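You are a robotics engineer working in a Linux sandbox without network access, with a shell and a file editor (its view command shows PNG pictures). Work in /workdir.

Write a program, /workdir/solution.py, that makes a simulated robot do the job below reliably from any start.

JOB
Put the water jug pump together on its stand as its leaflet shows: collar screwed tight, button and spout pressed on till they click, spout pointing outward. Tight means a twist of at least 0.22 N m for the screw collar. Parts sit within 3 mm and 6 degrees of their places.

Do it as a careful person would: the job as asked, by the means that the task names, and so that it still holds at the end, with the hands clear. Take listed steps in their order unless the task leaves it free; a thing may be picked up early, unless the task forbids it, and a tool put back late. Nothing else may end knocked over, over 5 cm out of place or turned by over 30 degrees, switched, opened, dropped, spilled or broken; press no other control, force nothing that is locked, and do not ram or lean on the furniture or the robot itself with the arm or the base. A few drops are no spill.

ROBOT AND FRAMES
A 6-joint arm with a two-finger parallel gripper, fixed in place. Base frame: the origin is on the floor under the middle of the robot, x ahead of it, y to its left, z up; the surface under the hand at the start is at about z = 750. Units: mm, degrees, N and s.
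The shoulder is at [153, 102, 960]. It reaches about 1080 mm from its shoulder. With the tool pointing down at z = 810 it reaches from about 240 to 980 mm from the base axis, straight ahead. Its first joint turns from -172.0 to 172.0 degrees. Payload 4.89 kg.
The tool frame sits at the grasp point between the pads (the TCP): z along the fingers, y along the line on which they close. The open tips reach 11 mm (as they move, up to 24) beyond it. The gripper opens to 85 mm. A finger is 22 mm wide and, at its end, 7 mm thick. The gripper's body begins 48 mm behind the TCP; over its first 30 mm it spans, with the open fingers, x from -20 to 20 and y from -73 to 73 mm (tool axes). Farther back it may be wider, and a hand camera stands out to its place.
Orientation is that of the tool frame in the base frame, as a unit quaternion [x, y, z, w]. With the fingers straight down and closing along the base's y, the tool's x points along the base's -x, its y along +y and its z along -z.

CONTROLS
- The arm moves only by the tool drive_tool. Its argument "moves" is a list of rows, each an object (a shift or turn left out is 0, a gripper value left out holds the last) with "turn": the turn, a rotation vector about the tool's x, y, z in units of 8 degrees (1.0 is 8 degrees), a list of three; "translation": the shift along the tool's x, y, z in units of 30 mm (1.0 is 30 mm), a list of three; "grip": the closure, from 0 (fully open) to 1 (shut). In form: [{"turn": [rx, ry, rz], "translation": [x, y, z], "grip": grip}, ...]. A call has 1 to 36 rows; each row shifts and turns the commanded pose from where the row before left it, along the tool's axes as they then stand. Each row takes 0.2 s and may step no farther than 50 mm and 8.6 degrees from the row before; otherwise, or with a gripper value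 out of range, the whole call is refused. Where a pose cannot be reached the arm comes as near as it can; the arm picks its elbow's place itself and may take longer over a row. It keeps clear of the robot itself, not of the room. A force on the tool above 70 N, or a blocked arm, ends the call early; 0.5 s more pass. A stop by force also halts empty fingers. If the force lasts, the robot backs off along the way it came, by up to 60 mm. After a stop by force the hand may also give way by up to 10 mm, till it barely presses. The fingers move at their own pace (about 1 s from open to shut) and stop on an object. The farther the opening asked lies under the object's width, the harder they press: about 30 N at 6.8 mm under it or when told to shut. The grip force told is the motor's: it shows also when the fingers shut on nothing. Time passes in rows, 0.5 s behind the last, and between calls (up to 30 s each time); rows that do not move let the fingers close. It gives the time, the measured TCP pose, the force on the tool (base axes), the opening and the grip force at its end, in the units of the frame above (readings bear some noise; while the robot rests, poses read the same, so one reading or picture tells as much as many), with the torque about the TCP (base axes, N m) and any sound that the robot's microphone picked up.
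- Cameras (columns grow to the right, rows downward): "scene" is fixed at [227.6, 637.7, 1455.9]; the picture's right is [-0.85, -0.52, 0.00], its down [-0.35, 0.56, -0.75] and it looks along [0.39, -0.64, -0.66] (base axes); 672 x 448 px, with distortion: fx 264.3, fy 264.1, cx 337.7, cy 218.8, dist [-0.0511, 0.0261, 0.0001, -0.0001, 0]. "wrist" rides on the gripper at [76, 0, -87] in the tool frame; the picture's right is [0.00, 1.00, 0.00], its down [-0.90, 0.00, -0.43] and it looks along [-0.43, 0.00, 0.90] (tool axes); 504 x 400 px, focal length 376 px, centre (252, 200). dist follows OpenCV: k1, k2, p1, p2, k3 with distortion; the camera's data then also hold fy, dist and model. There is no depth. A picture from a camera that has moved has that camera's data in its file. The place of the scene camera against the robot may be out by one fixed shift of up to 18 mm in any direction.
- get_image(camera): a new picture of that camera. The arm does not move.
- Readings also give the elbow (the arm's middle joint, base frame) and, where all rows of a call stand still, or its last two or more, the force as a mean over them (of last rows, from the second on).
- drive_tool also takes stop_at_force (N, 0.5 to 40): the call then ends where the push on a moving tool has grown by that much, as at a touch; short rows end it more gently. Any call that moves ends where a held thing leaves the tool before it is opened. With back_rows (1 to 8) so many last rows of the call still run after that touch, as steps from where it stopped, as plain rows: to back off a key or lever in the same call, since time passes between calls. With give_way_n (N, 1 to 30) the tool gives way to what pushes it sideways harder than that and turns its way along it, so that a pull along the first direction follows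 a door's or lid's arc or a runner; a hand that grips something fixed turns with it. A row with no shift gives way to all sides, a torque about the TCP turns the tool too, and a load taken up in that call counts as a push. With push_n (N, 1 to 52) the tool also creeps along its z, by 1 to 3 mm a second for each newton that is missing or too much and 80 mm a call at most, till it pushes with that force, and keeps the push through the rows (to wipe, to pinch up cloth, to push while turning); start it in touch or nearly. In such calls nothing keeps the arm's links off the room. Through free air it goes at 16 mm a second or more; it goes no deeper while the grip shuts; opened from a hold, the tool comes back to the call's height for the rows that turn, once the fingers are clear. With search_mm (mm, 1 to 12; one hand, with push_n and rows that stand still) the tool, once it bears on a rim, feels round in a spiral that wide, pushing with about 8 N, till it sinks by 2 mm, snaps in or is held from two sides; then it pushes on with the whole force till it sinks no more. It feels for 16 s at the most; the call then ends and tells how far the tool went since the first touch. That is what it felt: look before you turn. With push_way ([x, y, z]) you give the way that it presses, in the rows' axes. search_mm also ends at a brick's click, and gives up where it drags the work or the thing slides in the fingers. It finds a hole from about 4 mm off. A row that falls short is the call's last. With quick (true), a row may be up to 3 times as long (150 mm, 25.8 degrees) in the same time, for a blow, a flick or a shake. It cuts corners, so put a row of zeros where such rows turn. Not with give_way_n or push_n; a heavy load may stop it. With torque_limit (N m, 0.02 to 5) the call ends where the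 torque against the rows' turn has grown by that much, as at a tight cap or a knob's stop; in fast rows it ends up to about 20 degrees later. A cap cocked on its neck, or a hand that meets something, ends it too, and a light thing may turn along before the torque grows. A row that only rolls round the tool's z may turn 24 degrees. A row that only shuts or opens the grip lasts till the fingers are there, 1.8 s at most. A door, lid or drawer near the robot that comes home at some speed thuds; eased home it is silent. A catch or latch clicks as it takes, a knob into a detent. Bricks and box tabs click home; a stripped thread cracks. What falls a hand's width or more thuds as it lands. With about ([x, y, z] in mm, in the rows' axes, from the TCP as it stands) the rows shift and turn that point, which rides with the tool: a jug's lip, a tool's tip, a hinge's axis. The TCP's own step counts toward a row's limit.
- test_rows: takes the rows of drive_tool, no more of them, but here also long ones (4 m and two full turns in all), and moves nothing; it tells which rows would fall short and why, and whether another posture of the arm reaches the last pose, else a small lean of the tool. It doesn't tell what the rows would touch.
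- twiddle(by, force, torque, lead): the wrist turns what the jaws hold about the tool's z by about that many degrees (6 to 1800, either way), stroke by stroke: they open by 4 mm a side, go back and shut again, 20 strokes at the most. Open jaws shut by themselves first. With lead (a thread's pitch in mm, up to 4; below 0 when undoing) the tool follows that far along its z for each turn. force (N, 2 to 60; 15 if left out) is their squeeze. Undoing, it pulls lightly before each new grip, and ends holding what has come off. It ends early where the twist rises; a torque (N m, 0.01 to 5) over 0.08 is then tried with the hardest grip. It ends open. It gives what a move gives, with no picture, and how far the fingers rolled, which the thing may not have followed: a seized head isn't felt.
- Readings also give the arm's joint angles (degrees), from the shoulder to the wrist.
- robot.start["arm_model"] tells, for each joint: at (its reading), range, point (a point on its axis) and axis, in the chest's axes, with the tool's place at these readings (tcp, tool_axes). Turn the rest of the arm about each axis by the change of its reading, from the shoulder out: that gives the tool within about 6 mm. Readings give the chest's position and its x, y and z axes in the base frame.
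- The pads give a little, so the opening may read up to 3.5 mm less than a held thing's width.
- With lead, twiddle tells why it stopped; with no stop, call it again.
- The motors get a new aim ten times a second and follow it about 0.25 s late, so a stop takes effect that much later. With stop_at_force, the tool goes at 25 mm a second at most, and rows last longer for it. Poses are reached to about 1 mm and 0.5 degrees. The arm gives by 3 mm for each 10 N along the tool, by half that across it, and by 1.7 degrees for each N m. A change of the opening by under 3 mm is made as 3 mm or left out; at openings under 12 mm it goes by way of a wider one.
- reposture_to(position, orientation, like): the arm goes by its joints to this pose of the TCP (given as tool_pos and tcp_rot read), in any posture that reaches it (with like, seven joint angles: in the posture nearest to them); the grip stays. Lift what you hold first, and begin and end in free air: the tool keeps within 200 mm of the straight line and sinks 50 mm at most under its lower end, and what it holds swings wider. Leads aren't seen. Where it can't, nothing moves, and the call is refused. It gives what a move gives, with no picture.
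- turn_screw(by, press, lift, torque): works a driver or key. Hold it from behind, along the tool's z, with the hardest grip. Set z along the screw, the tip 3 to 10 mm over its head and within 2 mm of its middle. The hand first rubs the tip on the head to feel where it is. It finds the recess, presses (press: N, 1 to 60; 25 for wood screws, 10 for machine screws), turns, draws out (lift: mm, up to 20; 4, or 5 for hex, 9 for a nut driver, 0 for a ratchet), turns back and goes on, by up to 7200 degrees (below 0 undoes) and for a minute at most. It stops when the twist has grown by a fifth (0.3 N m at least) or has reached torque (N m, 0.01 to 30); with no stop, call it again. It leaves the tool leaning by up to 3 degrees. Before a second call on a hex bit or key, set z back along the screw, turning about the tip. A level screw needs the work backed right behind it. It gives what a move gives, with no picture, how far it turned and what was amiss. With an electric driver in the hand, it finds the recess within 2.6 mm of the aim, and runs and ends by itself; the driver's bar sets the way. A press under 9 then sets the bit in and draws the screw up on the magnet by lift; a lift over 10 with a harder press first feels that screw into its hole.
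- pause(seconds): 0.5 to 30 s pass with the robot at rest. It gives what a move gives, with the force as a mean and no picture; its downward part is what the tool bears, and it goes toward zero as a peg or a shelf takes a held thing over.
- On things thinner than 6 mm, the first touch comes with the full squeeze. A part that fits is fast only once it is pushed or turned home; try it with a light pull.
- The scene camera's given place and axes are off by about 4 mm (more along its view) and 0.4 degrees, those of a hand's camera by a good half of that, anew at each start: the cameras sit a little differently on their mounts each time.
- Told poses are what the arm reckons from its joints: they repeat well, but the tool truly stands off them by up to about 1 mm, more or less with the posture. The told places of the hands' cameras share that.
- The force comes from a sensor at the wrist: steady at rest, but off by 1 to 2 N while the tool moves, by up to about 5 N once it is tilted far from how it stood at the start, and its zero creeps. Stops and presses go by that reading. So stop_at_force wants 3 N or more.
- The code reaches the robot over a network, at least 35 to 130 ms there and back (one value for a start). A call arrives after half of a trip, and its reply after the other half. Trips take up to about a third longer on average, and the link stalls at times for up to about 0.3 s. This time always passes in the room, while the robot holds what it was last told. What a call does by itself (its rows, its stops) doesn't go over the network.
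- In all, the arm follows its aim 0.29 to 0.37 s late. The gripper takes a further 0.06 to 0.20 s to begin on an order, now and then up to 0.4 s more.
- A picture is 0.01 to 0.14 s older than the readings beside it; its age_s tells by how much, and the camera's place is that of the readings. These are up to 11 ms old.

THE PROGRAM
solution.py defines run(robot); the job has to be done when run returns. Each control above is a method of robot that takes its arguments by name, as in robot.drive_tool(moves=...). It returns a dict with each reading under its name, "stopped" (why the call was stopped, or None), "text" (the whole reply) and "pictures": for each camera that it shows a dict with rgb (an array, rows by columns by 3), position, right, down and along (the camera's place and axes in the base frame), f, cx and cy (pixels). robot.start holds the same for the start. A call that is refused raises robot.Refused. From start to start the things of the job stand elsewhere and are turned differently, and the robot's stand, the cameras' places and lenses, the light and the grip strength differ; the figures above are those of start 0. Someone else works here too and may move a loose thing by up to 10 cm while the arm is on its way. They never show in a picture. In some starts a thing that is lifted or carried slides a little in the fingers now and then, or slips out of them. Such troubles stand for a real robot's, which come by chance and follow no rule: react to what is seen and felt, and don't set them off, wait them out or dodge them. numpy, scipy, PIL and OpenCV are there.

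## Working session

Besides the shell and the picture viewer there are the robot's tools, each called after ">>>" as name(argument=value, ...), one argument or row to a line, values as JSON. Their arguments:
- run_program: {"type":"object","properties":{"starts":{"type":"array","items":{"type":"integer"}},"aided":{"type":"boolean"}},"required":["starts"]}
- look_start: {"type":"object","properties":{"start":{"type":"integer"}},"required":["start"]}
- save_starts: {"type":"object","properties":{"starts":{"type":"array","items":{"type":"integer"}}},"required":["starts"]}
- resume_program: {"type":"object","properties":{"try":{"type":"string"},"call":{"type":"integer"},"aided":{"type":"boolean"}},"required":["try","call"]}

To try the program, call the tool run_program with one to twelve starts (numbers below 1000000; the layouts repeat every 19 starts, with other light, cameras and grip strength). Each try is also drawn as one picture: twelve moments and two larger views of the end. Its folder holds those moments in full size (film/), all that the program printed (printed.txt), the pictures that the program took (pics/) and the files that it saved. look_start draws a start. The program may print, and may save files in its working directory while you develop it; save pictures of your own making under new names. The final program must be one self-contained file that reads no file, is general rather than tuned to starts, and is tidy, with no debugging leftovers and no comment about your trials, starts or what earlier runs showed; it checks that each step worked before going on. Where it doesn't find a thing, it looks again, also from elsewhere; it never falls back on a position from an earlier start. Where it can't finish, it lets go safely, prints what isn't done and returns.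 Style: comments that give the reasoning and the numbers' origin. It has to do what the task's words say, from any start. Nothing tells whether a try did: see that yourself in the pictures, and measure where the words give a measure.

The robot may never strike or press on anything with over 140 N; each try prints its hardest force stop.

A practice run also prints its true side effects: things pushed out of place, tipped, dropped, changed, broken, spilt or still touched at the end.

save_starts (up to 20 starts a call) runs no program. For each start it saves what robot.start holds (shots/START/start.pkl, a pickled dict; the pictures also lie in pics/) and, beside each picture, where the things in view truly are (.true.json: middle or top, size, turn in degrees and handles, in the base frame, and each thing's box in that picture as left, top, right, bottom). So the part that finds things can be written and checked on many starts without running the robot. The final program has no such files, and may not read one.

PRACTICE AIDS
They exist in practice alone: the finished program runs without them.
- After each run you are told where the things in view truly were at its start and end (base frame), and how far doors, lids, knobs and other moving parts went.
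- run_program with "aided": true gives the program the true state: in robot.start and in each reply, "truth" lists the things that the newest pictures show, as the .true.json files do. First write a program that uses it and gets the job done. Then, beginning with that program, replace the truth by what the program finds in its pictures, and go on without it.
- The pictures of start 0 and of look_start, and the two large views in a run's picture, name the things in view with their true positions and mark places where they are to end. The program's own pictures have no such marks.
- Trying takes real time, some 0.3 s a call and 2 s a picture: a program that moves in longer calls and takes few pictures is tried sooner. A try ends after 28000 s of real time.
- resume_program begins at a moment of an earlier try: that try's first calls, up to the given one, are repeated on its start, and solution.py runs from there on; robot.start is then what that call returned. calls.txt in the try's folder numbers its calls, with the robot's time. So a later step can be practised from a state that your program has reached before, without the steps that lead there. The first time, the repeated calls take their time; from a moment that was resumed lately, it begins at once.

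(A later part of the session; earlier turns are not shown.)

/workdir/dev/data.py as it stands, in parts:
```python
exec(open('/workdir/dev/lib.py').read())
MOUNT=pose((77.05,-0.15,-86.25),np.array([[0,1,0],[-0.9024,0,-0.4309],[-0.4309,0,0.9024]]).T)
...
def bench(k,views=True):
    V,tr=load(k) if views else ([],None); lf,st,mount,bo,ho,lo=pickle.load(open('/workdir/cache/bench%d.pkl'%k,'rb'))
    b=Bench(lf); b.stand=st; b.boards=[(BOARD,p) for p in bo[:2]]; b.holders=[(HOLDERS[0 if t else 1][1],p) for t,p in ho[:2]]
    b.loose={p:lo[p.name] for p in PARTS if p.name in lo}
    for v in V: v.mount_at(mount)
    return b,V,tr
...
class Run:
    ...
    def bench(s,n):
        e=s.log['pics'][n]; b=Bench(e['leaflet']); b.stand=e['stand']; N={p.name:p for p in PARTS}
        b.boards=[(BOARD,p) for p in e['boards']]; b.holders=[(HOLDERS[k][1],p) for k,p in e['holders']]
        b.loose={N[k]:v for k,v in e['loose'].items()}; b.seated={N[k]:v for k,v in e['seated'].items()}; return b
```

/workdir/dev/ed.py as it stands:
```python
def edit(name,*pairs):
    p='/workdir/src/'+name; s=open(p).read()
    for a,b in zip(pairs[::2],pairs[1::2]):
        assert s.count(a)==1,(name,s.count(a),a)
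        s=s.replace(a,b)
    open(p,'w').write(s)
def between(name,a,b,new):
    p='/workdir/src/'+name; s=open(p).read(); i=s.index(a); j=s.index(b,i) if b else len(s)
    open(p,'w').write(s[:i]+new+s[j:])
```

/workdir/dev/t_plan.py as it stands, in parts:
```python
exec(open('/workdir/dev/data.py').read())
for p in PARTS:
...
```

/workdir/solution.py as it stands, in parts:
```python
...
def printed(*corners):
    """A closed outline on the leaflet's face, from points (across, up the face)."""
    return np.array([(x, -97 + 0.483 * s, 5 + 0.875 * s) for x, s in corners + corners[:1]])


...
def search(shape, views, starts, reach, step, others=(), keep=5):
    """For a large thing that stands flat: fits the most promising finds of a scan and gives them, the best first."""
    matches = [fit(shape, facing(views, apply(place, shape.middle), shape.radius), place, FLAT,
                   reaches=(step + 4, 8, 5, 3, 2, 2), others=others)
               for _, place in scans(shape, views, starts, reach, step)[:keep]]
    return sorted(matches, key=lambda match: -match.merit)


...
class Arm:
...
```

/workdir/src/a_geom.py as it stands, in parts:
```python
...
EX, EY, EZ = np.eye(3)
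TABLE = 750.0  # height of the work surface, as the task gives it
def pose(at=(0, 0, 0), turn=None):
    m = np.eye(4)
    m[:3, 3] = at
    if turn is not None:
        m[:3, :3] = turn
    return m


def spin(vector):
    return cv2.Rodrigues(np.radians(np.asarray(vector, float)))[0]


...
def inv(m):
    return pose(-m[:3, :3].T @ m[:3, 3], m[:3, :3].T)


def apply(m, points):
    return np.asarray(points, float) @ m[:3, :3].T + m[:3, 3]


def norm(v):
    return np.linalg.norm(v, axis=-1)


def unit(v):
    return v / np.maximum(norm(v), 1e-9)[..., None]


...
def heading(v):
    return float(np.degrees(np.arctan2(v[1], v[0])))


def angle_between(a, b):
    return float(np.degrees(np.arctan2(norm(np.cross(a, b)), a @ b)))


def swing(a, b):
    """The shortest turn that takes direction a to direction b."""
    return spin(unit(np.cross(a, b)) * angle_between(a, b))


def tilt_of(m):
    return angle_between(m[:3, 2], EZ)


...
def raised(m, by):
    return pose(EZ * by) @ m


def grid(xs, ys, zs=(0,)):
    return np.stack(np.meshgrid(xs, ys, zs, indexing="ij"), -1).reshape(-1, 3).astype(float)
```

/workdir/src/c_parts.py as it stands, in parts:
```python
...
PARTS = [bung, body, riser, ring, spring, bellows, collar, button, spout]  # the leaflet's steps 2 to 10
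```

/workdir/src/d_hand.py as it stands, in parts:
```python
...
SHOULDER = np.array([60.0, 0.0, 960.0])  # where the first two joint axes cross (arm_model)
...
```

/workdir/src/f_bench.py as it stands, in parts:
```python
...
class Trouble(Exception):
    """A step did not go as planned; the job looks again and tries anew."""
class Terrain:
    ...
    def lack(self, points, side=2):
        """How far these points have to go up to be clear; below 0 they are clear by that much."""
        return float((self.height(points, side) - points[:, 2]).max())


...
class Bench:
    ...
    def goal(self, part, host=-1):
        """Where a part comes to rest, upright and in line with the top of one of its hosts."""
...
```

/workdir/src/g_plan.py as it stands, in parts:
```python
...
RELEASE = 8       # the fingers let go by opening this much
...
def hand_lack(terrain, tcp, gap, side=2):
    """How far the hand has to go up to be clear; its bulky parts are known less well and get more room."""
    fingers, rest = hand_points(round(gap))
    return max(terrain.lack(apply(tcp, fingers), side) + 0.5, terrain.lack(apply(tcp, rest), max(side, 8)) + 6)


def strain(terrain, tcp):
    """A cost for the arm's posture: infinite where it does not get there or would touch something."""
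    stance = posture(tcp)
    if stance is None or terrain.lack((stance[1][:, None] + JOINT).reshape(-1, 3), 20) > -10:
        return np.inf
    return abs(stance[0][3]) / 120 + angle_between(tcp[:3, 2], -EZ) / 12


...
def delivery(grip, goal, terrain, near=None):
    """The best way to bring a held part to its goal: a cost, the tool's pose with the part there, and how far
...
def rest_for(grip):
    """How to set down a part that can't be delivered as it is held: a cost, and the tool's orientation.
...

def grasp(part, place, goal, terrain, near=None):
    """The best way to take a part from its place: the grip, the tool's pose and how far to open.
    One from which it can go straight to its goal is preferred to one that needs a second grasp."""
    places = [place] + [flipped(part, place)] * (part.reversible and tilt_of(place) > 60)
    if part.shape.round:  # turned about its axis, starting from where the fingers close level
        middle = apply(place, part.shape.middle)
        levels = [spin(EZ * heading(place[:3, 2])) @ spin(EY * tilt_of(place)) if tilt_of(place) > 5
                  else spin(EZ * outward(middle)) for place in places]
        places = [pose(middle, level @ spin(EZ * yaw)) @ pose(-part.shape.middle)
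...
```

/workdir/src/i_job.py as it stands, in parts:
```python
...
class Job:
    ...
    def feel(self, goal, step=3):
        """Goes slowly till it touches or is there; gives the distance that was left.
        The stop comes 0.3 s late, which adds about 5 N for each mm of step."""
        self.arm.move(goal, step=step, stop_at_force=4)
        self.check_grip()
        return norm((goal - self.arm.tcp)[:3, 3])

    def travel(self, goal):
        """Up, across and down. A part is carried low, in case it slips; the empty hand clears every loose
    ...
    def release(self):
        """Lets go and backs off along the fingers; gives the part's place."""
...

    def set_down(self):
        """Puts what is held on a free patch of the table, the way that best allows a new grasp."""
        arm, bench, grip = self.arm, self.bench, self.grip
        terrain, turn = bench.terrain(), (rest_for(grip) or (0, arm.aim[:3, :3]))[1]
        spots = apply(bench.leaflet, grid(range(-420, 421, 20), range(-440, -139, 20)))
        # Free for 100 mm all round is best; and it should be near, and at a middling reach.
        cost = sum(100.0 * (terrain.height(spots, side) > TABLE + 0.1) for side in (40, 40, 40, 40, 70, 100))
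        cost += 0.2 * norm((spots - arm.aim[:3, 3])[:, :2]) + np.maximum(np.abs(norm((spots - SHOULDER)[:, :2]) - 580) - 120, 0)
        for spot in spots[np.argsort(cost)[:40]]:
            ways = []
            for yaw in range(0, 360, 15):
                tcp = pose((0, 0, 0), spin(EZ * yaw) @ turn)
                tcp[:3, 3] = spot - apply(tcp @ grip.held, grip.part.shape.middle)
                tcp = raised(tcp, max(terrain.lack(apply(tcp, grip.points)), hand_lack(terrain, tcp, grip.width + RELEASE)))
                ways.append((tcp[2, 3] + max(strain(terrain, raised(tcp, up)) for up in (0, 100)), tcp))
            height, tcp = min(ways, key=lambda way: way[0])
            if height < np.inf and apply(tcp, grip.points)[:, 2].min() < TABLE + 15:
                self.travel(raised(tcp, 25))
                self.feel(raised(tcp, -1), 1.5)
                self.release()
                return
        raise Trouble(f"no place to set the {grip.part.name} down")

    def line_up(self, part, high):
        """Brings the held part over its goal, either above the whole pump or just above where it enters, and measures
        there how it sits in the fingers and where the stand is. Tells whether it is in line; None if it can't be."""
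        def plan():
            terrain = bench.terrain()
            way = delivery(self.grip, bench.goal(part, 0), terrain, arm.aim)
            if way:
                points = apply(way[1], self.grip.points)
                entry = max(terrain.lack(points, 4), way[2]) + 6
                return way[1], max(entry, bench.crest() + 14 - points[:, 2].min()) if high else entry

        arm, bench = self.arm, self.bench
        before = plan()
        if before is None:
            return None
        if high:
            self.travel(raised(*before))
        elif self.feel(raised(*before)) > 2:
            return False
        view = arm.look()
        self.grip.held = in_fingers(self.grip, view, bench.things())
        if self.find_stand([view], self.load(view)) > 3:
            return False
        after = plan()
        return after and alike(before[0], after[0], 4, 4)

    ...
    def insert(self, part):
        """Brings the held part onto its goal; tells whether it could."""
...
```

```bash
cd /workdir && grep -n -A16 "> fit pump spout" runs/030_start60/printed.txt | head -24 | cut -c1-200; for k in 57 58 59 60 61 62; do grep -E "inspect|screw  |press screw" runs/030_start$k/printed.txt | grep -v ">" | cut -c15-130; echo; done
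```

```text
107: 382  80   56 > fit pump spout
108- 388  82   58   locate pump spout [ 677.5 -175.2  762.1] t2.0 y-92 ERR [ 0.1  1.  -2.4] tilt 2/2
109- 395  83   58   take pump spout gap 10.5 force 23 slant 0 pose [-29.  -1.   2.  63.]
110- 397  83   58   ! line_up pump spout True Trouble('the pump spout slipped out of the fingers')
111- 397  83   58   ! insert pump spout Trouble('the pump spout slipped out of the fingers')
112- 397  83   58 ! fit pump spout Trouble('the pump spout slipped out of the fingers')
113-Trying again: the pump spout slipped out of the fingers
114: 397  83   58 > fit pump spout
115- 398  83   58   drive  False tcp [ 677.3 -177.3  866.2] F [0.4, 0.5, 0.4] T [-0.06, 0.05, -0.01] gap 2.7/0.0 stopped in row 1: the held thing left the tool; the commande []
116- 398  83   58   ! locate pump spout Trouble('a move ended early (stopped in row 1: the held thing left the tool; the commanded pose is now the measured one)')
117- 398  83   58   ! take pump spout Trouble('a move ended early (stopped in row 1: the held thing left the tool; the commanded pose is now the measured one)')
118- 398  83   58 ! fit pump spout Trouble('a move ended early (stopped in row 1: the held thing left the tool; the commanded pose is now the measured one)')
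119-Trying again: a move ended early (stopped in row 1: the held thing left the tool; the commanded pose is now the measured one)
120: 398  83   58 > fit pump spout
121- 420  93   59   survey 0 10
122- 427  95   65   locate pump spout [ 654.  -214.2  770.7] t96.5 y-83 ERR [-2.2 -0.3 -0.3] tilt 96/96
123- 427  95   65   ! take pump spout Trouble('no way to grip the pump spout')
124- 427  95   65 ! fit pump spout Trouble('no way to grip the pump spout')
125-Trying again: no way to grip the pump spout
126: 427  95   65 > fit pump spout
127- 435  97   66   locate pump spout [ 653.7 -214.2  770.5] t96.1 y-83 ERR [-2.4 -0.3 -0.3] tilt 96/96
128- 435  97   66   ! take pump spout Trouble('no way to grip the pump spout')
129- 435  97   66 ! fit pump spout Trouble('no way to grip the pump spout')
130-Trying again: no way to grip the pump spout
  inspect neck bung 0.6 [-0.6 -0.1 57.6] t0.0 y-0 ERR [ 0.3 -0.3  0.5] tilt 0/0
  inspect pump body -0.0 [-1.   0.7 43. ] t0.0 y-0 ERR [-0.2  0.  -0.6] tilt 0/0
  inspect riser tube 0.8 [-0.5  0.7 32.8] t0.0 y-0 ERR [-0.1  0.3  0.7] tilt 0/0
  inspect valve ring 0.9 [-0.1  0.5 81.9] t0.0 y-0 ERR [-0.2 -0.2  0.8] tilt 0/0
  inspect pump spring 0.2 [ 0.6 -0.2 78.2] t0.0 y14 ERR [-0.6 -0.1 -0.4] tilt 0/0
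  inspect pump bellows 0.8 [ 1.5  0.9 94.8] t0.0 y-0 ERR [-0.2  0.5  0.7] tilt 0/0
  inspect screw collar 8.9 [-0.1 -0.1 95.9] t4.5 y-0 ERR [-1.1  0.3  1.8] tilt 4/0
  screw  True
  press screw collar -0.3353392088288274
  inspect press button 1.3 [  1.3   0.9 149.3] t0.0 y0 ERR [-0.3 -0.4 -0.3] tilt 0/0
  inspect pump spout -1.7 [64.1  0.6 68.6] t0.0 y-2 ERR [ 0.1  0.2 -2.8] tilt 0/0

  inspect neck bung 0.5 [-0.2 -0.5 57.5] t0.0 y-0 ERR [-0.2 -1.   0.4] tilt 0/0
  inspect pump body 0.5 [-0.3  0.3 43.5] t0.0 y-0 ERR [ 0.7 -0.7 -0. ] tilt 0/0
  inspect riser tube 0.8 [-0.   0.2 32.8] t0.0 y-0 ERR [ 0.5 -1.2  0.8] tilt 0/0
  inspect valve ring 1.0 [ 0.1 -0.3 82. ] t0.0 y-0 ERR [-0.2 -1.3  1. ] tilt 0/0
  inspect pump spring 3.2 [-0.2  0.1 81.2] t0.0 y-17 ERR [ 0.3 -1.   2.7] tilt 0/0
  inspect pump bellows 0.8 [-0.2  0.5 94.8] t0.0 y-0 ERR [-0.2 -1.   0.7] tilt 0/0
  inspect screw collar 8.7 [-0.4  1.  95.7] t0.0 y0 ERR [ 0.1 -0.7  1.7] tilt 0/0
  screw  True
  press screw collar -0.09119215652424373
  inspect press button 1.0 [ -0.5   1.7 149. ] t0.0 y0 ERR [-0.4 -1.  -0.5] tilt 0/0

  inspect neck bung 0.5 [-0.3 -0.5 57.5] t0.0 y-0 ERR [-0.3  0.7  0.5] tilt 0/0
  inspect pump body 0.5 [ 0.3  0.1 43.5] t0.0 y1 ERR [-0.4  0.2  0. ] tilt 0/0
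  inspect riser tube 0.5 [ 0.2  0.8 32.5] t0.0 y-0 ERR [-0.   0.3  0.5] tilt 0/0
  inspect valve ring 0.9 [-0.1  0.2 81.9] t0.0 y-0 ERR [-0.7  0.6  0.9] tilt 0/0
  inspect pump spring 0.3 [-0.   0.6 78.3] t0.0 y15 ERR [-0.3  0.4 -0.2] tilt 0/0
  inspect pump bellows 0.9 [-0.7  0.4 94.9] t0.0 y-0 ERR [-0.5  0.2  0.9] tilt 0/0
  inspect screw collar 8.9 [-0.7 -0.2 95.9] t4.4 y-0 ERR [-1.4  0.9  1.9] tilt 4/0
  screw  True
  press screw collar -1.101829603520855
  inspect press button 1.5 [ -0.3   1.  149.5] t0.0 y0 ERR [ 0.3 -0.2 -0.1] tilt 0/0
  inspect pump spout -0.6 [64.6  1.2 69.7] t0.0 y-1 ERR [-0.7  0.6 -1.7] tilt 0/0

  inspect neck bung 0.3 [-0.1  0.  57.3] t0.0 y0 ERR [-0.5  0.4  0.3] tilt 0/0
  inspect pump body 0.0 [-1.   0.1 43. ] t0.0 y0 ERR [-0.5  0.3 -0.5] tilt 0/0
  inspect riser tube 0.1 [-1.8  0.2 32.1] t0.0 y-0 ERR [-0.3 -0.1  0.1] tilt 0/0
  inspect valve ring 0.1 [-1.5  0.  81.1] t0.0 y-0 ERR [-0.6 -0.4  0.1] tilt 0/0
  inspect pump spring 1.5 [-0.8 -0.2 79.5] t0.0 y-8 ERR [-0.7  0.1  1. ] tilt 0/0
  inspect pump bellows 0.3 [-0.3  0.1 94.3] t0.0 y-0 ERR [-0.4  0.6  0.3] tilt 0/0
  inspect screw collar 7.6 [-0.4  0.9 94.6] t0.0 y0 ERR [-0.6  0.7  0.6] tilt 0/0
  screw  True
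  press screw collar -0.6830121333003945
  inspect press button 1.3 [ -0.6   0.9 149.3] t0.0 y0 ERR [-0.6  0.1 -0.3] tilt 0/0

  inspect neck bung 0.3 [-0.5 -0.3 57.3] t0.0 y0 ERR [-0.   0.1  0.3] tilt 0/0
  inspect pump body 0.6 [-0.1  0.5 43.6] t0.0 y-0 ERR [ 0.6 -0.   0. ] tilt 0/0
  inspect riser tube 1.3 [-0.9  1.  33.3] t0.0 y0 ERR [ 0.1 -0.3  1.2] tilt 0/0
  inspect valve ring 1.0 [-0.3  0.8 82. ] t0.0 y-0 ERR [-0.   0.1  0.9] tilt 0/0
  inspect pump spring 0.4 [-0.6  0.3 78.4] t0.0 y11 ERR [-0.6  0.4 -0.2] tilt 0/0
  inspect pump bellows 0.6 [-0.3  0.3 94.6] t0.0 y-0 ERR [-0.3 -0.   0.5] tilt 0/0
  inspect screw collar 8.2 [ 0.2  1.  95.2] t0.0 y0 ERR [-0.7  0.7  1.1] tilt 0/0
  screw  True
  press screw collar -0.25399932499624356
  inspect press button 1.0 [  0.5   1.6 149. ] t0.0 y0 ERR [-0.1 -0.6 -0.6] tilt 0/0
  inspect pump spout -1.2 [64.8 -0.1 69.1] t0.0 y0 ERR [-0.4  0.1 -2.3] tilt 0/0

  inspect neck bung 1.2 [ 0.1 -0.5 58.2] t0.0 y0 ERR [-0.5  0.2  1.1] tilt 0/0
  inspect pump body 0.8 [-0.5  0.4 43.8] t0.0 y0 ERR [-0.4  0.   0.2] tilt 0/0
  inspect riser tube 0.9 [-0.2  0.7 32.9] t0.0 y-0 ERR [-0.2  0.5  0.8] tilt 0/0
  inspect valve ring 1.9 [-0.1  1.1 82.9] t0.0 y-0 ERR [ 0.  -0.4  1.8] tilt 0/0
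  inspect pump spring 3.9 [ 0.2  1.3 81.9] t0.0 y-14 ERR [0.2 0.1 3.3] tilt 0/0
  inspect pump bellows 1.3 [ 0.4  1.8 95.3] t0.0 y-0 ERR [-0.3  0.2  1.3] tilt 0/0
  inspect screw collar 8.7 [-0.   1.1 95.7] t0.0 y0 ERR [0.1 0.5 1.6] tilt 0/0
  screw  True
  press screw collar -0.25316534575870264
  inspect press button 1.5 [  0.8   0.1 149.5] t0.0 y0 ERR [-0.1 -0.2 -0.1] tilt 0/0
  inspect pump spout -1.7 [65.2 -0.2 68.6] t0.0 y-2 ERR [-0.4 -0.3 -2.8] tilt 0/0
```

```bash
cd /workdir && ls runs/030_start60 | head; sed -n '394,400p' runs/030_start60/calls.txt | cut -c1-420; echo; sed -n '442,448p' runs/030_start58/calls.txt | cut -c1-420
```

```text
calls.txt
film
film.png
log.pkl
pics
printed.txt
solution.py
394 682.9 s drive_tool
395 684.4 s drive_tool
396 686.0 s drive_tool
397 686.9 s drive_tool
398 687.6 s drive_tool
399 688.5 s drive_tool
400 694.9 s drive_tool

442 756.3 s drive_tool
443 757.9 s drive_tool
444 759.4 s drive_tool
445 760.3 s drive_tool
446 761.2 s drive_tool
447 763.3 s drive_tool
448 765.2 s drive_tool
```

View /workdir/runs/030_start59/film.png

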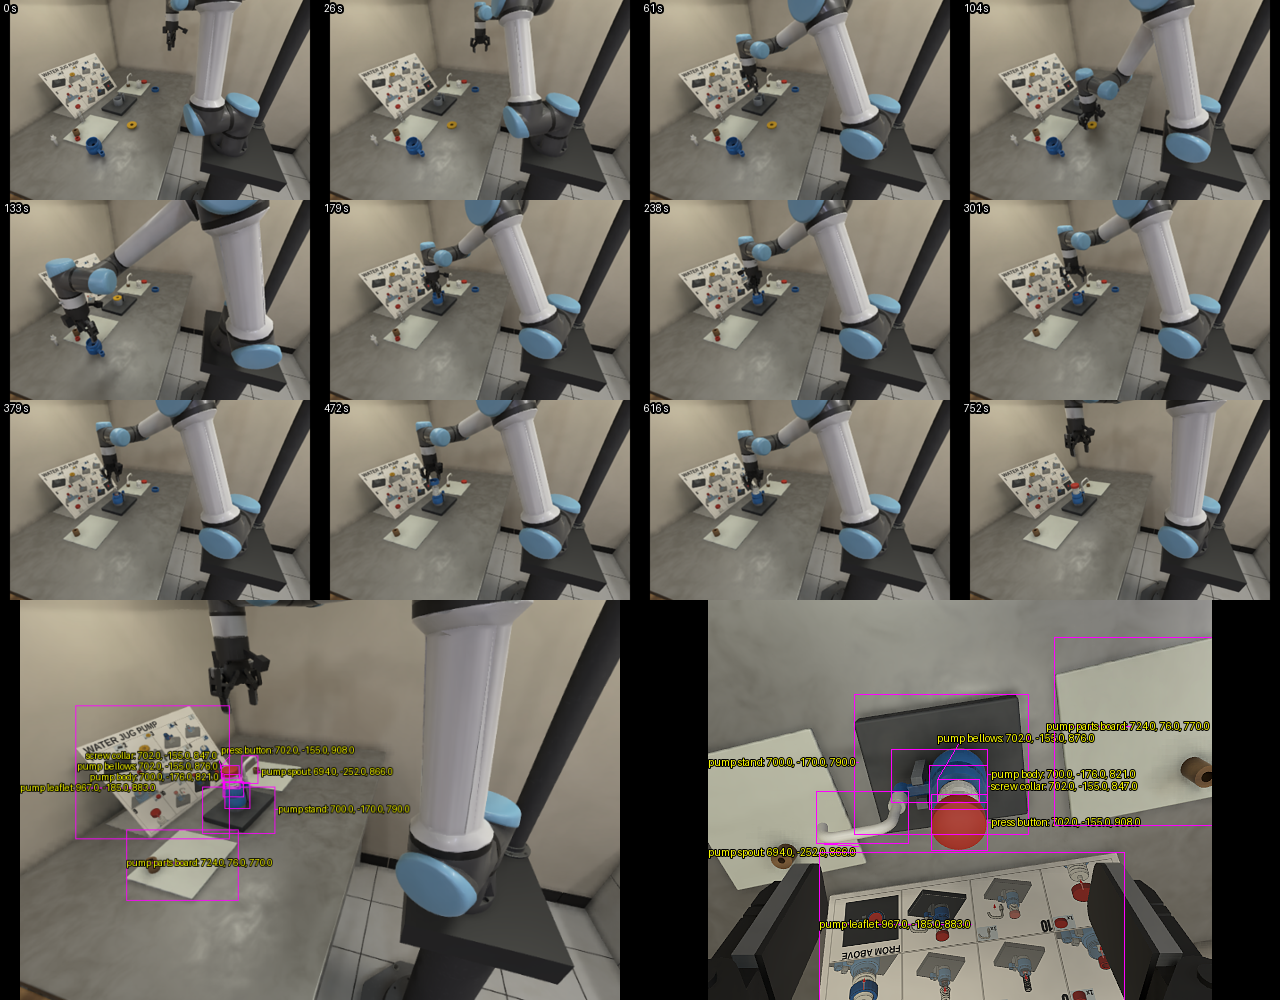

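```bash
cd /workdir && awk '$1>=134 && $1<=175' runs/030_start57/printed.txt | cut -c1-170; echo ...; awk '$1>=178 && $1<=310' runs/030_start57/printed.txt | cut -c1-150 | head -50
```

```text
 135  39   52   locate valve ring [563.1 118.  757.4] t0.8 y60 ERR [-0.  -0.  -0.6] tilt 1/0
 145  40   53   ! take valve ring Trouble('the fingers did not close on the valve ring')
 145  40   53 ! fit valve ring Trouble('the fingers did not close on the valve ring')
 145  40   53 > fit valve ring
 154  42   53   find valve ring 0.00 
 166  46   54   locate valve ring [624.  158.4 757.7] t0.5 y0 ERR [-0.1  0.4 -0.3] tilt 1/0
 174  47   55   take valve ring gap 21.9 force 27 slant 0 pose [2. 0. 0. 2.]
...
 179  48   55   in_fingers [ 0.3  0.2 -1.5] [-0.   0.4 -0. ] 0.73 ERR [-0.3  0.3  1.6] tilt 1/0
 181  49   55   in_fingers [-0.2  0.1  0.1] [ 0.  -0.6 -0. ] 0.76 ERR [-0.6 -0.5  1.1] tilt 1/0
 183  49   55   insert valve ring True at [-0.7  0.7 95.8] t0.2 y56
 190  51   56   inspect valve ring 0.9 [-0.1  0.5 81.9] t0.0 y-0 ERR [-0.2 -0.2  0.8] tilt 0/0
 190  51   56 fit valve ring True
 190  51   56 > fit pump spring
 197  53   56   find pump spring 0.41 [478.  192.9 749.7] t1.1 y103
 197  53   56   locate pump spring [477.2 191.1 753. ] t0.3 y81 ERR [-1.   0.   3.5] tilt 0/0
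 205  54   57   take pump spring gap 29.1 force 27 slant 0 pose [ 8. -0. -0. -2.]
 210  55   57   in_fingers [-0.   0.4 -1.6] [-0.3 -0.   1.4] 0.47 ERR [-1.   0.8  4.4] tilt 0/0
 212  56   57   in_fingers [-0.   0.2 -0. ] [ 0.1 -0.1  0.9] 0.51 ERR [-0.5  0.8  4. ] tilt 0/0
 214  56   57   drive 4 False tcp [635.6 -60.9 884.4] F [-0.1, 0.5, 0.6] T [-0.09, -0.05, 0.0] gap 29.1/27.1 stopped in row 22: the force on the tool 
 216  56   57   drive 4 False tcp [637.9 -60.7 886.9] F [-0.6, 0.6, 0.3] T [-0.1, -0.12, -0.01] gap 29.1/27.0 stopped in row 4: the force on the tool 
 218  56   57   drive 4 False tcp [634.5 -61.2 887.2] F [-0.3, 0.9, 0.5] T [-0.14, -0.08, -0.01] gap 29.1/26.7 stopped in row 6: the force on the tool
 220  56   57   drive 4 False tcp [637.1 -59.7 886.9] F [-0.3, 0.7, 0.5] T [-0.16, -0.08, 0.01] gap 29.1/26.9 stopped in row 7: the force on the tool 
 222  56   57   drive 4 False tcp [635.  -61.8 887.3] F [-0.1, 0.6, 0.4] T [-0.08, -0.04, -0.01] gap 29.1/26.8 stopped in row 5: the force on the tool
 224  56   57   drive 4 False tcp [635.  -59.4 884.3] F [-0.3, 0.6, 0.8] T [-0.09, -0.06, -0.01] gap 29.1/26.6 stopped in row 9: the force on the tool
 226  56   57   drive 4 False tcp [636.2 -62.1 884.5] F [-0.2, 0.7, 0.5] T [-0.09, -0.08, 0.01] gap 29.1/26.6 stopped in row 7: the force on the tool 
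 228  56   57   drive 4 False tcp [639.1 -60.6 887.1] F [-0.8, 0.4, 0.4] T [-0.06, -0.07, -0.02] gap 29.1/26.7 stopped in row 4: the force on the tool
 230  56   57   drive 4 False tcp [633.6 -60.9 887.1] F [-0.1, 0.3, 0.4] T [-0.02, -0.07, -0.02] gap 29.1/26.7 stopped in row 7: the force on the tool
 232  56   57   drive 4 False tcp [637.4 -59.2 886.9] F [-0.5, 1.1, 0.4] T [-0.18, -0.09, 0.0] gap 29.1/27.0 stopped in row 7: the force on the tool c
 234  56   57   drive 4 False tcp [634.2 -61.7 887.1] F [-0.1, 0.7, 0.6] T [-0.13, -0.06, 0.01] gap 29.1/26.9 stopped in row 6: the force on the tool 
 236  56   57   drive 4 False tcp [635.4 -59.9 884.2] F [-0.4, 0.9, 0.7] T [-0.13, -0.09, 0.0] gap 29.1/26.7 stopped in row 9: the force on the tool c
 238  56   57   drive 4 False tcp [636.9 -62.4 887. ] F [-0.3, 0.9, 0.5] T [-0.1, -0.07, -0.03] gap 29.1/26.7 stopped in row 4: the force on the tool 
 243  57   58   in_fingers [-0.   0.1 -0. ] [-0.  -0.   0.9] 0.51 ERR [-0.3  1.   3.6] tilt 0/1
 245  58   58   in_fingers [-0. -0.  0.] [ 0.  -0.   0.9] 0.51 ERR [0.  0.6 3.8] tilt 0/0
 247  58   58   drive 4 False tcp [636.2 -60.7 884.4] F [-0.2, 0.6, 0.9] T [-0.1, -0.06, 0.0] gap 29.1/26.6 stopped in row 23: the force on the tool c
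 249  58   58   drive 4 False tcp [637.1 -61.3 884.3] F [-0.6, 0.5, 0.5] T [-0.06, -0.08, -0.01] gap 29.1/26.6 stopped in row 7: the force on the tool
 251  58   58   drive 4 False tcp [634.7 -61.6 884.3] F [-0.2, 0.6, 0.6] T [-0.08, -0.07, 0.01] gap 29.1/26.5 stopped in row 7: the force on the tool 
 253  58   58   drive 4 False tcp [635.9 -59.3 884.3] F [-0.4, 1.0, 0.3] T [-0.14, -0.09, -0.02] gap 29.1/26.3 stopped in row 7: the force on the tool
 255  58   58   drive 4 False tcp [636.1 -61.3 884.2] F [-0.3, 0.8, 0.5] T [-0.12, -0.09, 0.0] gap 29.1/27.2 stopped in row 7: the force on the tool c
 257  58   58   drive 4 False tcp [635.3 -60.  884.6] F [-0.1, 0.5, 0.6] T [-0.1, -0.06, 0.03] gap 29.1/26.7 stopped in row 6: the force on the tool c
 259  58   58   drive 4 False tcp [636.6 -62.2 886.6] F [-0.4, 1.0, 0.2] T [-0.15, -0.09, -0.01] gap 29.1/27.1 stopped in row 4: the force on the tool
 261  58   58   drive 4 False tcp [638.3 -61.  887.1] F [0.0, 0.4, 0.6] T [-0.08, -0.05, -0.02] gap 29.1/26.6 stopped in row 6: the force on the tool 
 263  58   58   drive 4 False tcp [633.5 -60.3 887.1] F [-0.1, 0.3, 0.4] T [-0.05, -0.06, -0.02] gap 29.1/27.0 stopped in row 7: the force on the tool
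 265  58   58   drive 4 False tcp [637.2 -59.3 886.9] F [-0.1, 0.6, 0.4] T [-0.07, -0.05, -0.01] gap 29.1/26.4 stopped in row 7: the force on the tool
 267  58   58   drive 4 False tcp [635.1 -62.6 887.1] F [-0.1, 0.8, 0.7] T [-0.13, -0.04, 0.0] gap 29.1/27.1 stopped in row 6: the force on the tool c
 269  58   58   drive 4 False tcp [634.5 -59.3 887. ] F [-0.2, 0.3, -0.1] T [-0.06, -0.06, -0.01] gap 29.1/26.5 stopped in row 7: the force on the too
 271  58   58   drive 4 False tcp [636.9 -62.3 887.1] F [-0.6, 0.6, 0.7] T [-0.07, -0.09, 0.01] gap 29.1/25.8 stopped in row 7: the force on the tool 
 271  58   58   insert pump spring False at [ 1.8  1.  85. ] t0.3 y107
 271  58   58   > set_down 
 275  58   59     drive 4 False tcp [ 422.  -382.1  806.4] F [-0.2, 0.4, 0.7] T [-0.07, -0.04, -0.01] gap 29.1/27.3 stopped in row 17: the force on th
 277  58   59   set_down  
 277  58   59 fit pump spring False
 277  58   59 > fit pump spring
 284  60   59   locate pump spring [ 421.5 -381.8  750.2] t0.3 y-100 ERR [-0.3  0.3  0.7] tilt 0/0
 292  61   60   take pump spring gap 29.1 force 28 slant 0 pose [-61.  -0.  -0.   0.]
 297  62   60   in_fingers [-0.   0.3 -1.3] [ 0.  -0.  -0.5] 0.51 ERR [-0.8  0.5  2. ] tilt 0/0
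 299  63   60   in_fingers [-0.   0.1 -0. ] [ 0.1 -0.  -0.8] 0.53 ERR [-0.3 -0.1  2. ] tilt 0/0
 301  63   60   drive 4 False tcp [636.1 -60.4 899.2] F [-0.4, 0.9, 1.6] T [-0.12, -0.09, 0.01] gap 29.1/27.6 stopped in row 9: the force on the tool 
```

```bash
cd /workdir && awk '$1>=128 && $1<=185' runs/030_start60/printed.txt | cut -c1-150; echo ...; awk '$1>=160 && $1<=275' runs/030_start61/printed.txt | cut -c1-130 | grep -v "drive 4" | head -40;  awk '$1>=320 && $1<=345' runs/030_start61/printed.txt | cut -c1-150
```

```text
 130  37   44   inspect riser tube 0.1 [-1.8  0.2 32.1] t0.0 y-0 ERR [-0.3 -0.1  0.1] tilt 0/0
 130  37   44 fit riser tube True
 130  37   44 > fit valve ring
 137  39   44   locate valve ring [659.6 280.5 757.3] t0.7 y120 ERR [-0.5  0.5 -0.7] tilt 1/0
 145  40   45   take valve ring gap 22.1 force 36 slant 0 pose [13. -0.  0.  3.]
 150  41   45   in_fingers [ 0.6 -0.1 -1.5] [-0.  -0.4  0. ] 0.77 ERR [-0.8  0.   0.9] tilt 1/0
 152  42   45   in_fingers [ 0.2 -0.1 -0.3] [ 0.  0. -0.] 0.79 ERR [-0.9  0.1  1.5] tilt 0/0
 152  42   45   insert valve ring False at [ -1.4  -0.1 106.6] t0.3 y-168
 152  42   45   > set_down 
 156  42   46     drive 4 False tcp [404.5 302.9 779.2] F [0.1, 0.4, 1.0] T [-0.06, 0.03, 0.01] gap 22.1/35.9 stopped in row 18: the force on the tool
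 158  42   46   set_down  
 158  42   46 fit valve ring False
 158  42   46 > fit valve ring
 167  44   46   locate valve ring [404.6 302.6 750.2] t0.7 y-0 ERR [-0.5 -0.4  0.2] tilt 1/0
 175  45   47   take valve ring gap 21.6 force 35 slant 0 pose [24. -0. -0. -2.]
 180  46   47   in_fingers [ 0.6 -0.1 -1.6] [ 0.  -0.4 -0. ] 0.75 ERR [-0.7  0.1  1.7] tilt 0/0
 182  47   47   in_fingers [-0.1 -0.   0. ] [-0.  -0.3 -0. ] 0.77 ERR [-0.8  0.2  1.7] tilt 1/0
 184  47   47   insert valve ring True at [-2.   0.6 96. ] t0.0 y56
...
 160  44   42   inspect valve ring 1.0 [-0.3  0.8 82. ] t0.0 y-0 ERR [-0.   0.1  0.9] tilt 0/0
 160  44   42 fit valve ring True
 160  44   42 > fit pump spring
 167  46   43   locate pump spring [ 509.5 -130.9  753.2] t1.0 y85 ERR [0.9 0.  3.7] tilt 1/0
 175  47   43   take pump spring gap 29.6 force 31 slant 0 pose [-33.  -0.   0.  -2.]
 180  48   43   in_fingers [-0.  0. -1.] [-0.1 -0.1  0.2] 0.47 ERR [ 0.6 -0.4  3.6] tilt 0/0
 182  49   43   in_fingers [-0. -0.  0.] [ 0.1 -0.1  0.1] 0.49 ERR [ 0.2 -0.7  4.4] tilt 0/0
 213  50   44   in_fingers [ 0.   0.1 -0.1] [ 0.1 -0.  -0.1] 0.49 ERR [0.1 0.2 4. ] tilt 0/1
 215  51   44   in_fingers [0. 0. 0.] [ 0.2 -0.  -0.3] 0.50 ERR [-0.1  0.4  3.5] tilt 0/1
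 241  51   45   insert pump spring False at [ 1.2  1.2 84.3] t0.2 y170
 241  51   45   > set_down 
 247  51   45   set_down  
 247  51   45 fit pump spring False
 247  51   45 > fit pump spring
 254  53   46   locate pump spring [489.3 194.2 751.4] t0.4 y29 ERR [0.1 0.1 1.9] tilt 0/0
 262  54   46   take pump spring gap 28.9 force 29 slant 0 pose [ 8. -0.  0. -2.]
 267  55   46   in_fingers [-0.   0.2 -0.7] [-0.2 -0.1  0.4] 0.53 ERR [-0.4 -0.3  1.4] tilt 0/1
 269  56   46   in_fingers [-0.  0.  0.] [ 0.1 -0.1  0.4] 0.54 ERR [ 0.6 -0.2  1.8] tilt 0/0
 271  56   47   insert pump spring True at [-0.6  0.6 79.9] t0.3 y74
 327  68   50   take screw collar gap 58.5 force 28 slant 0 pose [-62.   0.   0.   6.]
 328  68   50   drive  False tcp [ 570.9 -661.1  797.4] F [0.4, 0.1, -0.8] T [-0.01, 0.07, -0.01] gap 49.1/0.0 stopped in row 4: the held thing left t
 328  68   50 ! fit screw collar Trouble('the screw collar slipped out of the fingers')
 328  68   50 > fit screw collar
 341  72   51   locate screw collar [ 570.8 -659.2  750.1] t1.4 y0 ERR [-0.1  0.6  0.1] tilt 1/0
```

```bash
cd /workdir && cat > /tmp/probe.py <<'E'
def run(robot):
    arm=Arm(robot) if 'wrist' in (robot.start.get('pictures') or {}) else None
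    def show(r): print(r['text'].replace('\n',' | ')[:420]); print([ (t['name'],t['centre'],t.get('tilt')) for t in r.get('truth',[]) if 'pump spout' in t['name']])
    show(robot.start)
    robot.get_image(camera='wrist')
    for i in range(3):
        show(robot.drive_tool(moves=[{}]*3)); show(robot.get_image(camera='wrist'))
    robot.get_image(camera='scene')
E
cat src/[a-z]_*.py /tmp/probe.py > solution.py; grep -h "in_fingers" runs/030_*/printed.txt | wc -l
python3 - <<'E'
import re,glob,numpy as np,collections
D=collections.defaultdict(list)
for f in glob.glob('/workdir/runs/030_*/printed.txt'):
    part=None
    for l in open(f):
        m=re.search(r' take (\w+ \w+) gap',l)
        if m: part=m[1]; first=True
        if 'in_fingers' in l and part:
            v=[np.array(x.split(),float) for x in re.findall(r'\[([^\]]*)\]',l)]
            if first and len(v)==3: D[part].append(np.r_[v[0],v[2]])
            first=False
np.set_printoptions(precision=1,suppress=True)
for k,v in D.items(): v=np.array(v); print(k,len(v),np.median(v,0),v.std(0))
E
```

```text
115
neck bung 6 [-0.1 -0.1 -0.8  0.  -0.3  0.7] [0.2 0.2 0.6 0.4 0.3 0.4]
pump body 6 [-0.1  0.  -0.8  0.1 -0.1  0.7] [0.3 0.2 0.2 0.2 0.6 0.2]
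riser tube 6 [ 0.   0.  -0.6 -0.3 -0.1  1.2] [0.2 0.2 0.1 0.4 0.3 0.4]
valve ring 7 [ 0.3 -0.1 -1.5 -0.5  0.1  0.9] [0.3 0.1 0.6 0.2 0.2 0.3]
pump spring 8 [ 0.   0.2 -1.  -0.3  0.1  2.2] [0.  0.2 0.7 0.5 0.6 2.2]
pump bellows 6 [ 0.1  0.  -0.5 -0.1  0.   1.1] [0.2 0.2 0.3 0.4 0.6 0.3]
screw collar 6 [ 0.4  0.  -1.4 -0.9  0.2  1.6] [0.4 0.1 0.4 0.5 0.5 0.4]
press button 6 [-0.2 -0.1 -0.8 -0.1 -0.2  0.6] [0.3 0.1 0.5 0.3 0.2 0.1]
pump spout 4 [ 0.   0.4 -2.3  0.9 -0.3 -0.3] [0.  0.6 0.3 0.5 0.6 0.5]
```

>>> resume_program(
  try="030_start58",
  call=445,
  aided=true,
)

```text
start 58: the program ran to its end; ended at 765 s after 8 calls; force stops 0; side effects: pu spout is still touched; picture: runs/031_start58/film.png
truly, at the start (base frame, mm): pump stand middle [686.0, 79.0, 790.0], turned -98.0 degrees; neck bung middle [527.0, 85.0, 758.0], turned 107.0 degrees; pump body middle [650.0, 383.0, 786.0], turned 101.0 degrees; riser tube middle [555.0, 217.0, 784.0], turned 100.0 degrees; valve ring middle [497.0, 236.0, 757.0], turned 24.0 degrees; pump spring middle [895.0, 406.0, 782.0], turned 128.0 degrees; pump bellows middle [483.0, -38.0, 782.0], turned 11.0 degrees; screw collar middle [651.0, -294.0, 764.0], turned 93.0 degrees; press button middle [891.0, -312.0, 759.0], turned -65.0 degrees; pump spout middle [712.0, -207.0, 808.0], turned -93.0 degrees; spout board middle [659.0, -170.0, 764.0], turned -93.0 degrees
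truly, at the end (base frame, mm): pump stand middle [686.0, 79.0, 790.0], turned -98.0 degrees; pump body middle [686.0, 73.0, 822.0], turned -99.0 degrees; pump bellows middle [690.0, 94.0, 876.0], turned 26.0 degrees; screw collar middle [689.0, 94.0, 847.0], turned -2.0 degrees; press button middle [690.0, 94.0, 908.0], turned -31.0 degrees; pump spout middle [713.0, -202.0, 810.0], turned -93.0 degrees; spout board middle [659.0, -170.0, 764.0], turned -93.0 degrees; pump leaflet middle [893.0, 68.0, 883.0], turned -90.0 degrees
clock: 760.3 | tool_pos: [713.8, -175.7, 859.5] | tcp_rot: [0.726, 0.687, 0.02, -0.017] | wrist_force: [0.0, -0.6, -1.1] | ft_torque: [0.09, 0.0, -0.01] | finger_gap: 10.4 | gripper_force: 0.2 | joint angles: [-27.5, 33.6, 0.0, 88.9, 121.4, 87.2, 65.7] | elbow: [271.9, -102.0, 1314.2] | joints allow a turn about the tool's z of: [110.0, -240.0] | chest position: [0.0, -0.0, 960.0] | chest axes: [[1.0, 0.0, 0.0], [0.0
[('pump spout', [713.0, -207.0, 836.0], 16)]
clock: 761.7 | tool_pos: [713.7, -175.6, 859.1] | tcp_rot: [0.726, 0.687, 0.02, -0.017] | wrist_force: [-0.1, -0.8, -1.4] | mean force: [-0.16, -0.61, -1.26] | ft_torque: [0.12, -0.01, -0.02] | finger_gap: 10.4 | gripper_force: 23.3 | joint angles: [-27.5, 33.6, 0.0, 88.9, 121.4, 87.2, 65.7] | elbow: [271.9, -102.0, 1314.2] | joints allow a turn about the tool's z of: [110.0, -240.0] | chest position: [0.0, -0.0, 960
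[('pump spout', [713.0, -202.0, 810.0], 43)]
taken
[('pump spout', [713.0, -202.0, 810.0], 43)]
clock: 763.0 | tool_pos: [713.7, -175.6, 859.2] | tcp_rot: [0.726, 0.687, 0.02, -0.017] | wrist_force: [-0.2, -0.6, -1.2] | mean force: [-0.16, -0.62, -1.24] | ft_torque: [0.1, -0.03, -0.02] | finger_gap: 10.4 | gripper_force: 23.8 | joint angles: [-27.5, 33.6, 0.0, 88.9, 121.4, 87.2, 65.7] | elbow: [271.9, -102.0, 1314.2] | joints allow a turn about the tool's z of: [110.0, -240.0] | chest position: [0.0, -0.0, 960.
[('pump spout', [713.0, -202.0, 810.0], 43)]
taken
[('pump spout', [713.0, -202.0, 810.0], 43)]
clock: 764.3 | tool_pos: [713.7, -175.6, 859.2] | tcp_rot: [0.726, 0.687, 0.02, -0.017] | wrist_force: [-0.2, -0.8, -1.3] | mean force: [-0.15, -0.6, -1.22] | ft_torque: [0.1, -0.02, -0.03] | finger_gap: 10.4 | gripper_force: 24.3 | joint angles: [-27.5, 33.6, 0.0, 88.9, 121.4, 87.2, 65.7] | elbow: [271.9, -102.0, 1314.2] | joints allow a turn about the tool's z of: [110.0, -240.0] | chest position: [0.0, -0.0, 960.0
[('pump spout', [713.0, -202.0, 810.0], 43)]
taken
[('pump spout', [713.0, -202.0, 810.0], 43)]
```

```bash
cd /workdir && cat > dev/t_drop.py <<'E'
exec(open('/workdir/dev/data.py').read())
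rng=np.random.default_rng(int(sys.argv[3]) if len(sys.argv)>3 else 0)
def rests(p):
    if p is spout: return {'+y':spin(EY*0)@swing(unit(np.array([.03,1,.09])),-EZ),'-y':swing(unit(np.array([.03,-1,.09])),-EZ)}
    if p is body: return {'s+':swing(p.beds[1],-EZ),'s-':swing(p.beds[2],-EZ),'top':swing(p.beds[3],-EZ)}
    if p is riser: return {'lie':spin(EY*82.7)}
    if p is bellows: return {'lie':spin(EY*96)}
    if p in (ring,spring): return {'lie':spin(EY*90)}
    return {'wheel':spin(EY*(90 if p is not bung else 115)),'top':spin(EY*180)}
def settle(p,T):
    R=T[:3,:3]; t=tilt_of(T)
    if p.tip and t<p.tip/0.7: R=swing(R[:,2],EZ)@R
    elif p.shape.round:
        w={riser:82.7,bellows:96,bung:115}.get(p,90) if t<140 else 180
        R=spin(EZ*heading(R[:,2]))@spin(EY*w)
    else:
        bed=min(p.beds[1:],key=lambda b:(R@b)[2]); R=swing(R@bed,-EZ)@R
    P=pose(apply(T,p.shape.middle),R)@pose(-p.shape.middle); return raised(P,TABLE-apply(P,p.shape.skin)[:,2].min())
class FA: pass
for p in [globals()[n] for n in sys.argv[1].split(',')]:
  for name,R in rests(p).items():
    res=[];t0=time.time()
    for k in eval(sys.argv[2]):
        b,_,_=bench(k,False)
        if p not in b.loose: continue
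        home=b.loose[p][:3,3]
        for q in PARTS[:PARTS.index(p)]: b.loose.pop(q,None); b.seated[q]=q.seat
        del b.loose[p]; T=b.terrain()
        for _ in range(100):
            P=pose(home+rng.normal(0,50,3),spin(EZ*rng.uniform(0,360))@R); pts=apply(P,p.shape.skin)
            h=T.height(pts)
            if h.max()<TABLE+9 and np.ptp(h)<1: break
        P=raised(P,h.max()-pts[:,2].min()); log=''
        try:
            for i in range(4):
                g,tcp,op=grasp(p,P,b.goal(p),T); d=delivery(g,b.goal(p),T); log+='%d'%round(angle_between(g.held[:3,2],-EZ))
                if d:
                    log+='ok'+('%+d'%heading((inv(b.stand)@d[1]@g.held)[:3,0]) if p is spout else ''); break
                tcp=parking(g,b,tcp); P=settle(p,tcp@g.held); log+='>t%d>'%tilt_of(P)
            else: log+='LOOP'
        except Trouble as e: log+='FAIL(%s)'%str(e)[:9]
        res.append(log)
    print(p.name,name,' '.join(res),'%.0fs'%(time.time()-t0),flush=True)
E
python3 - <<'E'
import sys; sys.path.insert(0,'/workdir/dev')
from ed import *
between('i_job.py','    def set_down(self):','    def line_up(','''    def set_down(self):
        """Puts what is held on a free patch of the table. It feels its way down, as the part may hang lower than thought."""
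        tcp = parking(self.grip, self.bench, self.arm.aim)
        self.travel(raised(tcp, 60))
        self.feel(raised(tcp, -1), 2)
        self.release()

''')
edit('g_plan.py','def grasp(part, place, goal, terrain, near=None):','''def parking(grip, bench, near):
    """The tool's pose for setting a held part down on a free patch of the table."""
    terrain, turn = bench.terrain(), (rest_for(grip) or (0, near[:3, :3]))[1]
    spots = apply(bench.leaflet, grid(range(-420, 421, 20), range(-440, -139, 20)))
    # Free for 100 mm all round is best; and it should be near, and at a middling reach.
    cost = sum(100.0 * (terrain.height(spots, side) > TABLE + 0.1) for side in (40, 40, 40, 40, 70, 100))
    cost += 0.2 * norm((spots - near[:3, 3])[:, :2]) + np.maximum(np.abs(norm((spots - SHOULDER)[:, :2]) - 580) - 120, 0)
    for spot in spots[np.argsort(cost)[:40]]:
        ways = []
        for yaw in range(0, 360, 15):
            tcp = pose((0, 0, 0), spin(EZ * yaw) @ turn)
            tcp[:3, 3] = spot - apply(tcp @ grip.held, grip.part.shape.middle)
            tcp = raised(tcp, max(terrain.lack(apply(tcp, grip.points)), hand_lack(terrain, tcp, grip.width + RELEASE)))
            ways.append((tcp[2, 3] + max(strain(terrain, raised(tcp, up)) for up in (0, 100)), tcp))
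        height, tcp = min(ways, key=lambda way: way[0])
        if height < np.inf and apply(tcp, grip.points)[:, 2].min() < TABLE + 15:
            return tcp
    raise Trouble(f"no place to set the {grip.part.name} down")


def grasp(part, place, goal, terrain, near=None):''')
E
export OMP_NUM_THREADS=1; (python3 dev/t_drop.py spout,riser,bellows,ring,spring "range(19)" > /tmp/a.txt 2>&1 & python3 dev/t_drop.py collar,button,bung,body "range(0,19,2)" > /tmp/b.txt 2>&1; wait); cat /tmp/a.txt /tmp/b.txt
```

```text
/workdir/src/a_geom.py:76: RuntimeWarning: invalid value encountered in multiply
  return pose(EZ * by) @ m
/workdir/src/a_geom.py:76: RuntimeWarning: invalid value encountered in matmul
  return pose(EZ * by) @ m
pump spout +y 90>t90>90>t90>90>t90>90>t90>LOOP 90>t90>90>t90>90>t90>90>t90>LOOP FAIL(no way to) 90>t90>90>t90>90>t90>90>t90>LOOP FAIL(no way to) 90>t90>90>t90>90>t90>90>t90>LOOP 90>t90>90>t90>90>t90>90>t90>LOOP FAIL(no way to) 90>t90>90>t90>90>t90>90>t90>LOOP 90>t90>90>t90>90>t90>90>t90>LOOP FAIL(no way to) 90>t90>90>t90>90>t90>90>t90>LOOP 90>t90>90>t90>90>t90>90>t90>LOOP 90>t90>90>t90>90>t90>90>t90>LOOP 90>t90>90>t90>90>t90>90>t90>LOOP 90>t90>90>t90>90>t90>90>t90>LOOP 90>t90>90>t90>90>t90>90>t90>LOOP FAIL(no way to) 90>t90>90>t90>90>t90>90>t90>LOOP 24s
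pump spout -y 90>t90>90>t90>90>t90>90>t90>LOOP 90>t90>90>t90>90>t90>90>t90>LOOP FAIL(no way to) 90>t90>90>t90>90>t90>90>t90>LOOP 90>t90>90>t90>90>t90>90>t90>LOOP 90>t90>90>t90>90>t90>90>t90>LOOP FAIL(no way to) 90>t90>90>t90>90>t90>90>t90>LOOP 90>t90>90>t90>90>t90>90>t90>LOOP 90>t90>90>t90>90>t90>90>t90>LOOP 90>t90>90>t90>90>t90>90>t90>LOOP 90>t90>90>t90>90>t90>90>t90>LOOP 90>t90>90>t90>90>t90>90>t90>LOOP 90>t90>90>t90>90>t90>90>t90>LOOP 90>t90>90>t90>90>t90>90>t90>LOOP 90>t90>90>t90>90>t90>90>t90>LOOP 90>t90>90>t90>90>t90>90>t90>LOOP 90>t90>90>t90>90>t90>90>t90>LOOP FAIL(no way to) 27s
riser tube lie 90>t82>60ok 60ok 60ok 60ok 90>t82>90>t82>90>t82>90>t82>LOOP 60ok 60ok 90>t82>60ok 60ok 90>t82>60ok 60ok 60ok 60ok 60ok 60ok 90>t82>60ok FAIL(no way to) 60ok 90>t82>90>t82>90>t82>90>t82>LOOP 7s
pump bellows lie 90>t96>90>t96>90>t96>90>t96>LOOP 60ok 90>t96>90>t96>90>t96>90>t96>LOOP 60ok 60ok 45ok 90>t96>90>t96>90>t96>90>t96>LOOP 60ok 45ok FAIL(no way to) 45ok 90>t96>60ok 60ok 90>t96>90>t96>90>t96>90>t96>LOOP 60ok 60ok 60ok 60ok 9s
valve ring lie 90>t90>90>t90>90>t90>90>t90>LOOP 90>t90>90>t90>90>t90>90>t90>LOOP 90>t90>90>t90>90>t90>90>t90>LOOP 90>t90>90>t90>90>t90>90>t90>LOOP 90>t90>90>t90>90>t90>90>t90>LOOP FAIL(no way to) 90>t90>90>t90>90>t90>90>t90>LOOP 90>t90>90>t90>90>t90>90>t90>LOOP 90>t90>90>t90>90>t90>90>t90>LOOP FAIL(no way to) 90>t90>90>t90>90>t90>90>t90>LOOP 90>t90>90>t90>90>t90>90>t90>LOOP 90>t90>90>t90>90>t90>90>t90>LOOP 90>t90>90>t90>90>t90>90>t90>LOOP 90>t90>90>t90>90>t90>90>t90>LOOP 90>t90>90>t90>90>t90>90>t90>LOOP 90>t90>90>t90>90>t90>90>t90>LOOP 90>t90>90>t90>90>t90>90>t90>LOOP 90>t90>90>t90>90>t90>90>t90>LOOP 29s
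pump spring lie 60ok 60ok FAIL(no way to) 60ok 60ok 60ok 90>t90>60ok 60ok 60ok 90>t90>60ok 60ok 60ok 60ok 60ok 3s
/workdir/src/a_geom.py:76: RuntimeWarning: invalid value encountered in multiply
  return pose(EZ * by) @ m
/workdir/src/a_geom.py:76: RuntimeWarning: invalid value encountered in matmul
  return pose(EZ * by) @ m
screw collar wheel 90>t0>0ok 45ok 90>t0>0ok 45ok 90>t0>0ok 45ok 45ok 60ok 90>t0>0ok 60ok 3s
screw collar top 135>t90>60ok 135>t90>45ok 135>t90>90>t0>0ok 135>t90>45ok 135>t90>60ok 135>t90>90>t0>0ok 135>t90>90>t0>0ok 135>t90>90>t0>0ok 135>t90>45ok 135>t90>90>t0>0ok 8s
press button wheel 45ok 90>t0>0ok 60ok 60ok 45ok 45ok 45ok 90>t0>0ok 120>t90>45ok 90>t0>0ok 3s
press button top 135>t90>45ok 135>t90>60ok 135>t90>60ok 135>t90>60ok 135>t90>60ok 135>t90>90>t0>0ok 135>t90>90>t0>0ok 135>t90>90>t0>0ok FAIL(no way to) 135>t90>90>t0>0ok 7s
neck bung wheel 90>t0>0ok 90>t0>0ok 90>t0>0ok 120>t115>90>t0>0ok 90>t0>0ok 90>t0>0ok 90>t0>0ok 90>t0>0ok 120>t115>90>t0>0ok 90>t0>0ok 7s
neck bung top 135>t115>90>t0>0ok 135>t115>90>t0>0ok 135>t115>90>t0>0ok 135>t115>90>t0>0ok 135>t115>90>t0>0ok 135>t115>90>t0>0ok 135>t115>90>t0>0ok 135>t115>90>t0>0ok 135>t115>90>t0>0ok 135>t115>90>t0>0ok 10s
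pump body s+ 60ok 45ok 90>t90>90>t90>90>t90>90>t90>LOOP 60ok 90>t90>60>t0>0ok 45ok 90>t90>45ok 45ok 45ok 45ok 5s
pump body s- 45ok 60>t0>0ok 45ok 60>t0>0ok 60>t0>0ok 45>t0>0ok 60>t0>0ok 90>t90>45ok 90>t90>60>t0>0ok 60>t0>0ok 5s
pump body top 135>t90>45ok 135>t90>45ok 135>t90>45ok 135>t90>45>t0>0ok 135>t90>45ok 135>t90>60>t0>0ok 135>t90>60ok 135>t90>45ok 135>t90>60ok 135>t90>45ok 6s
```

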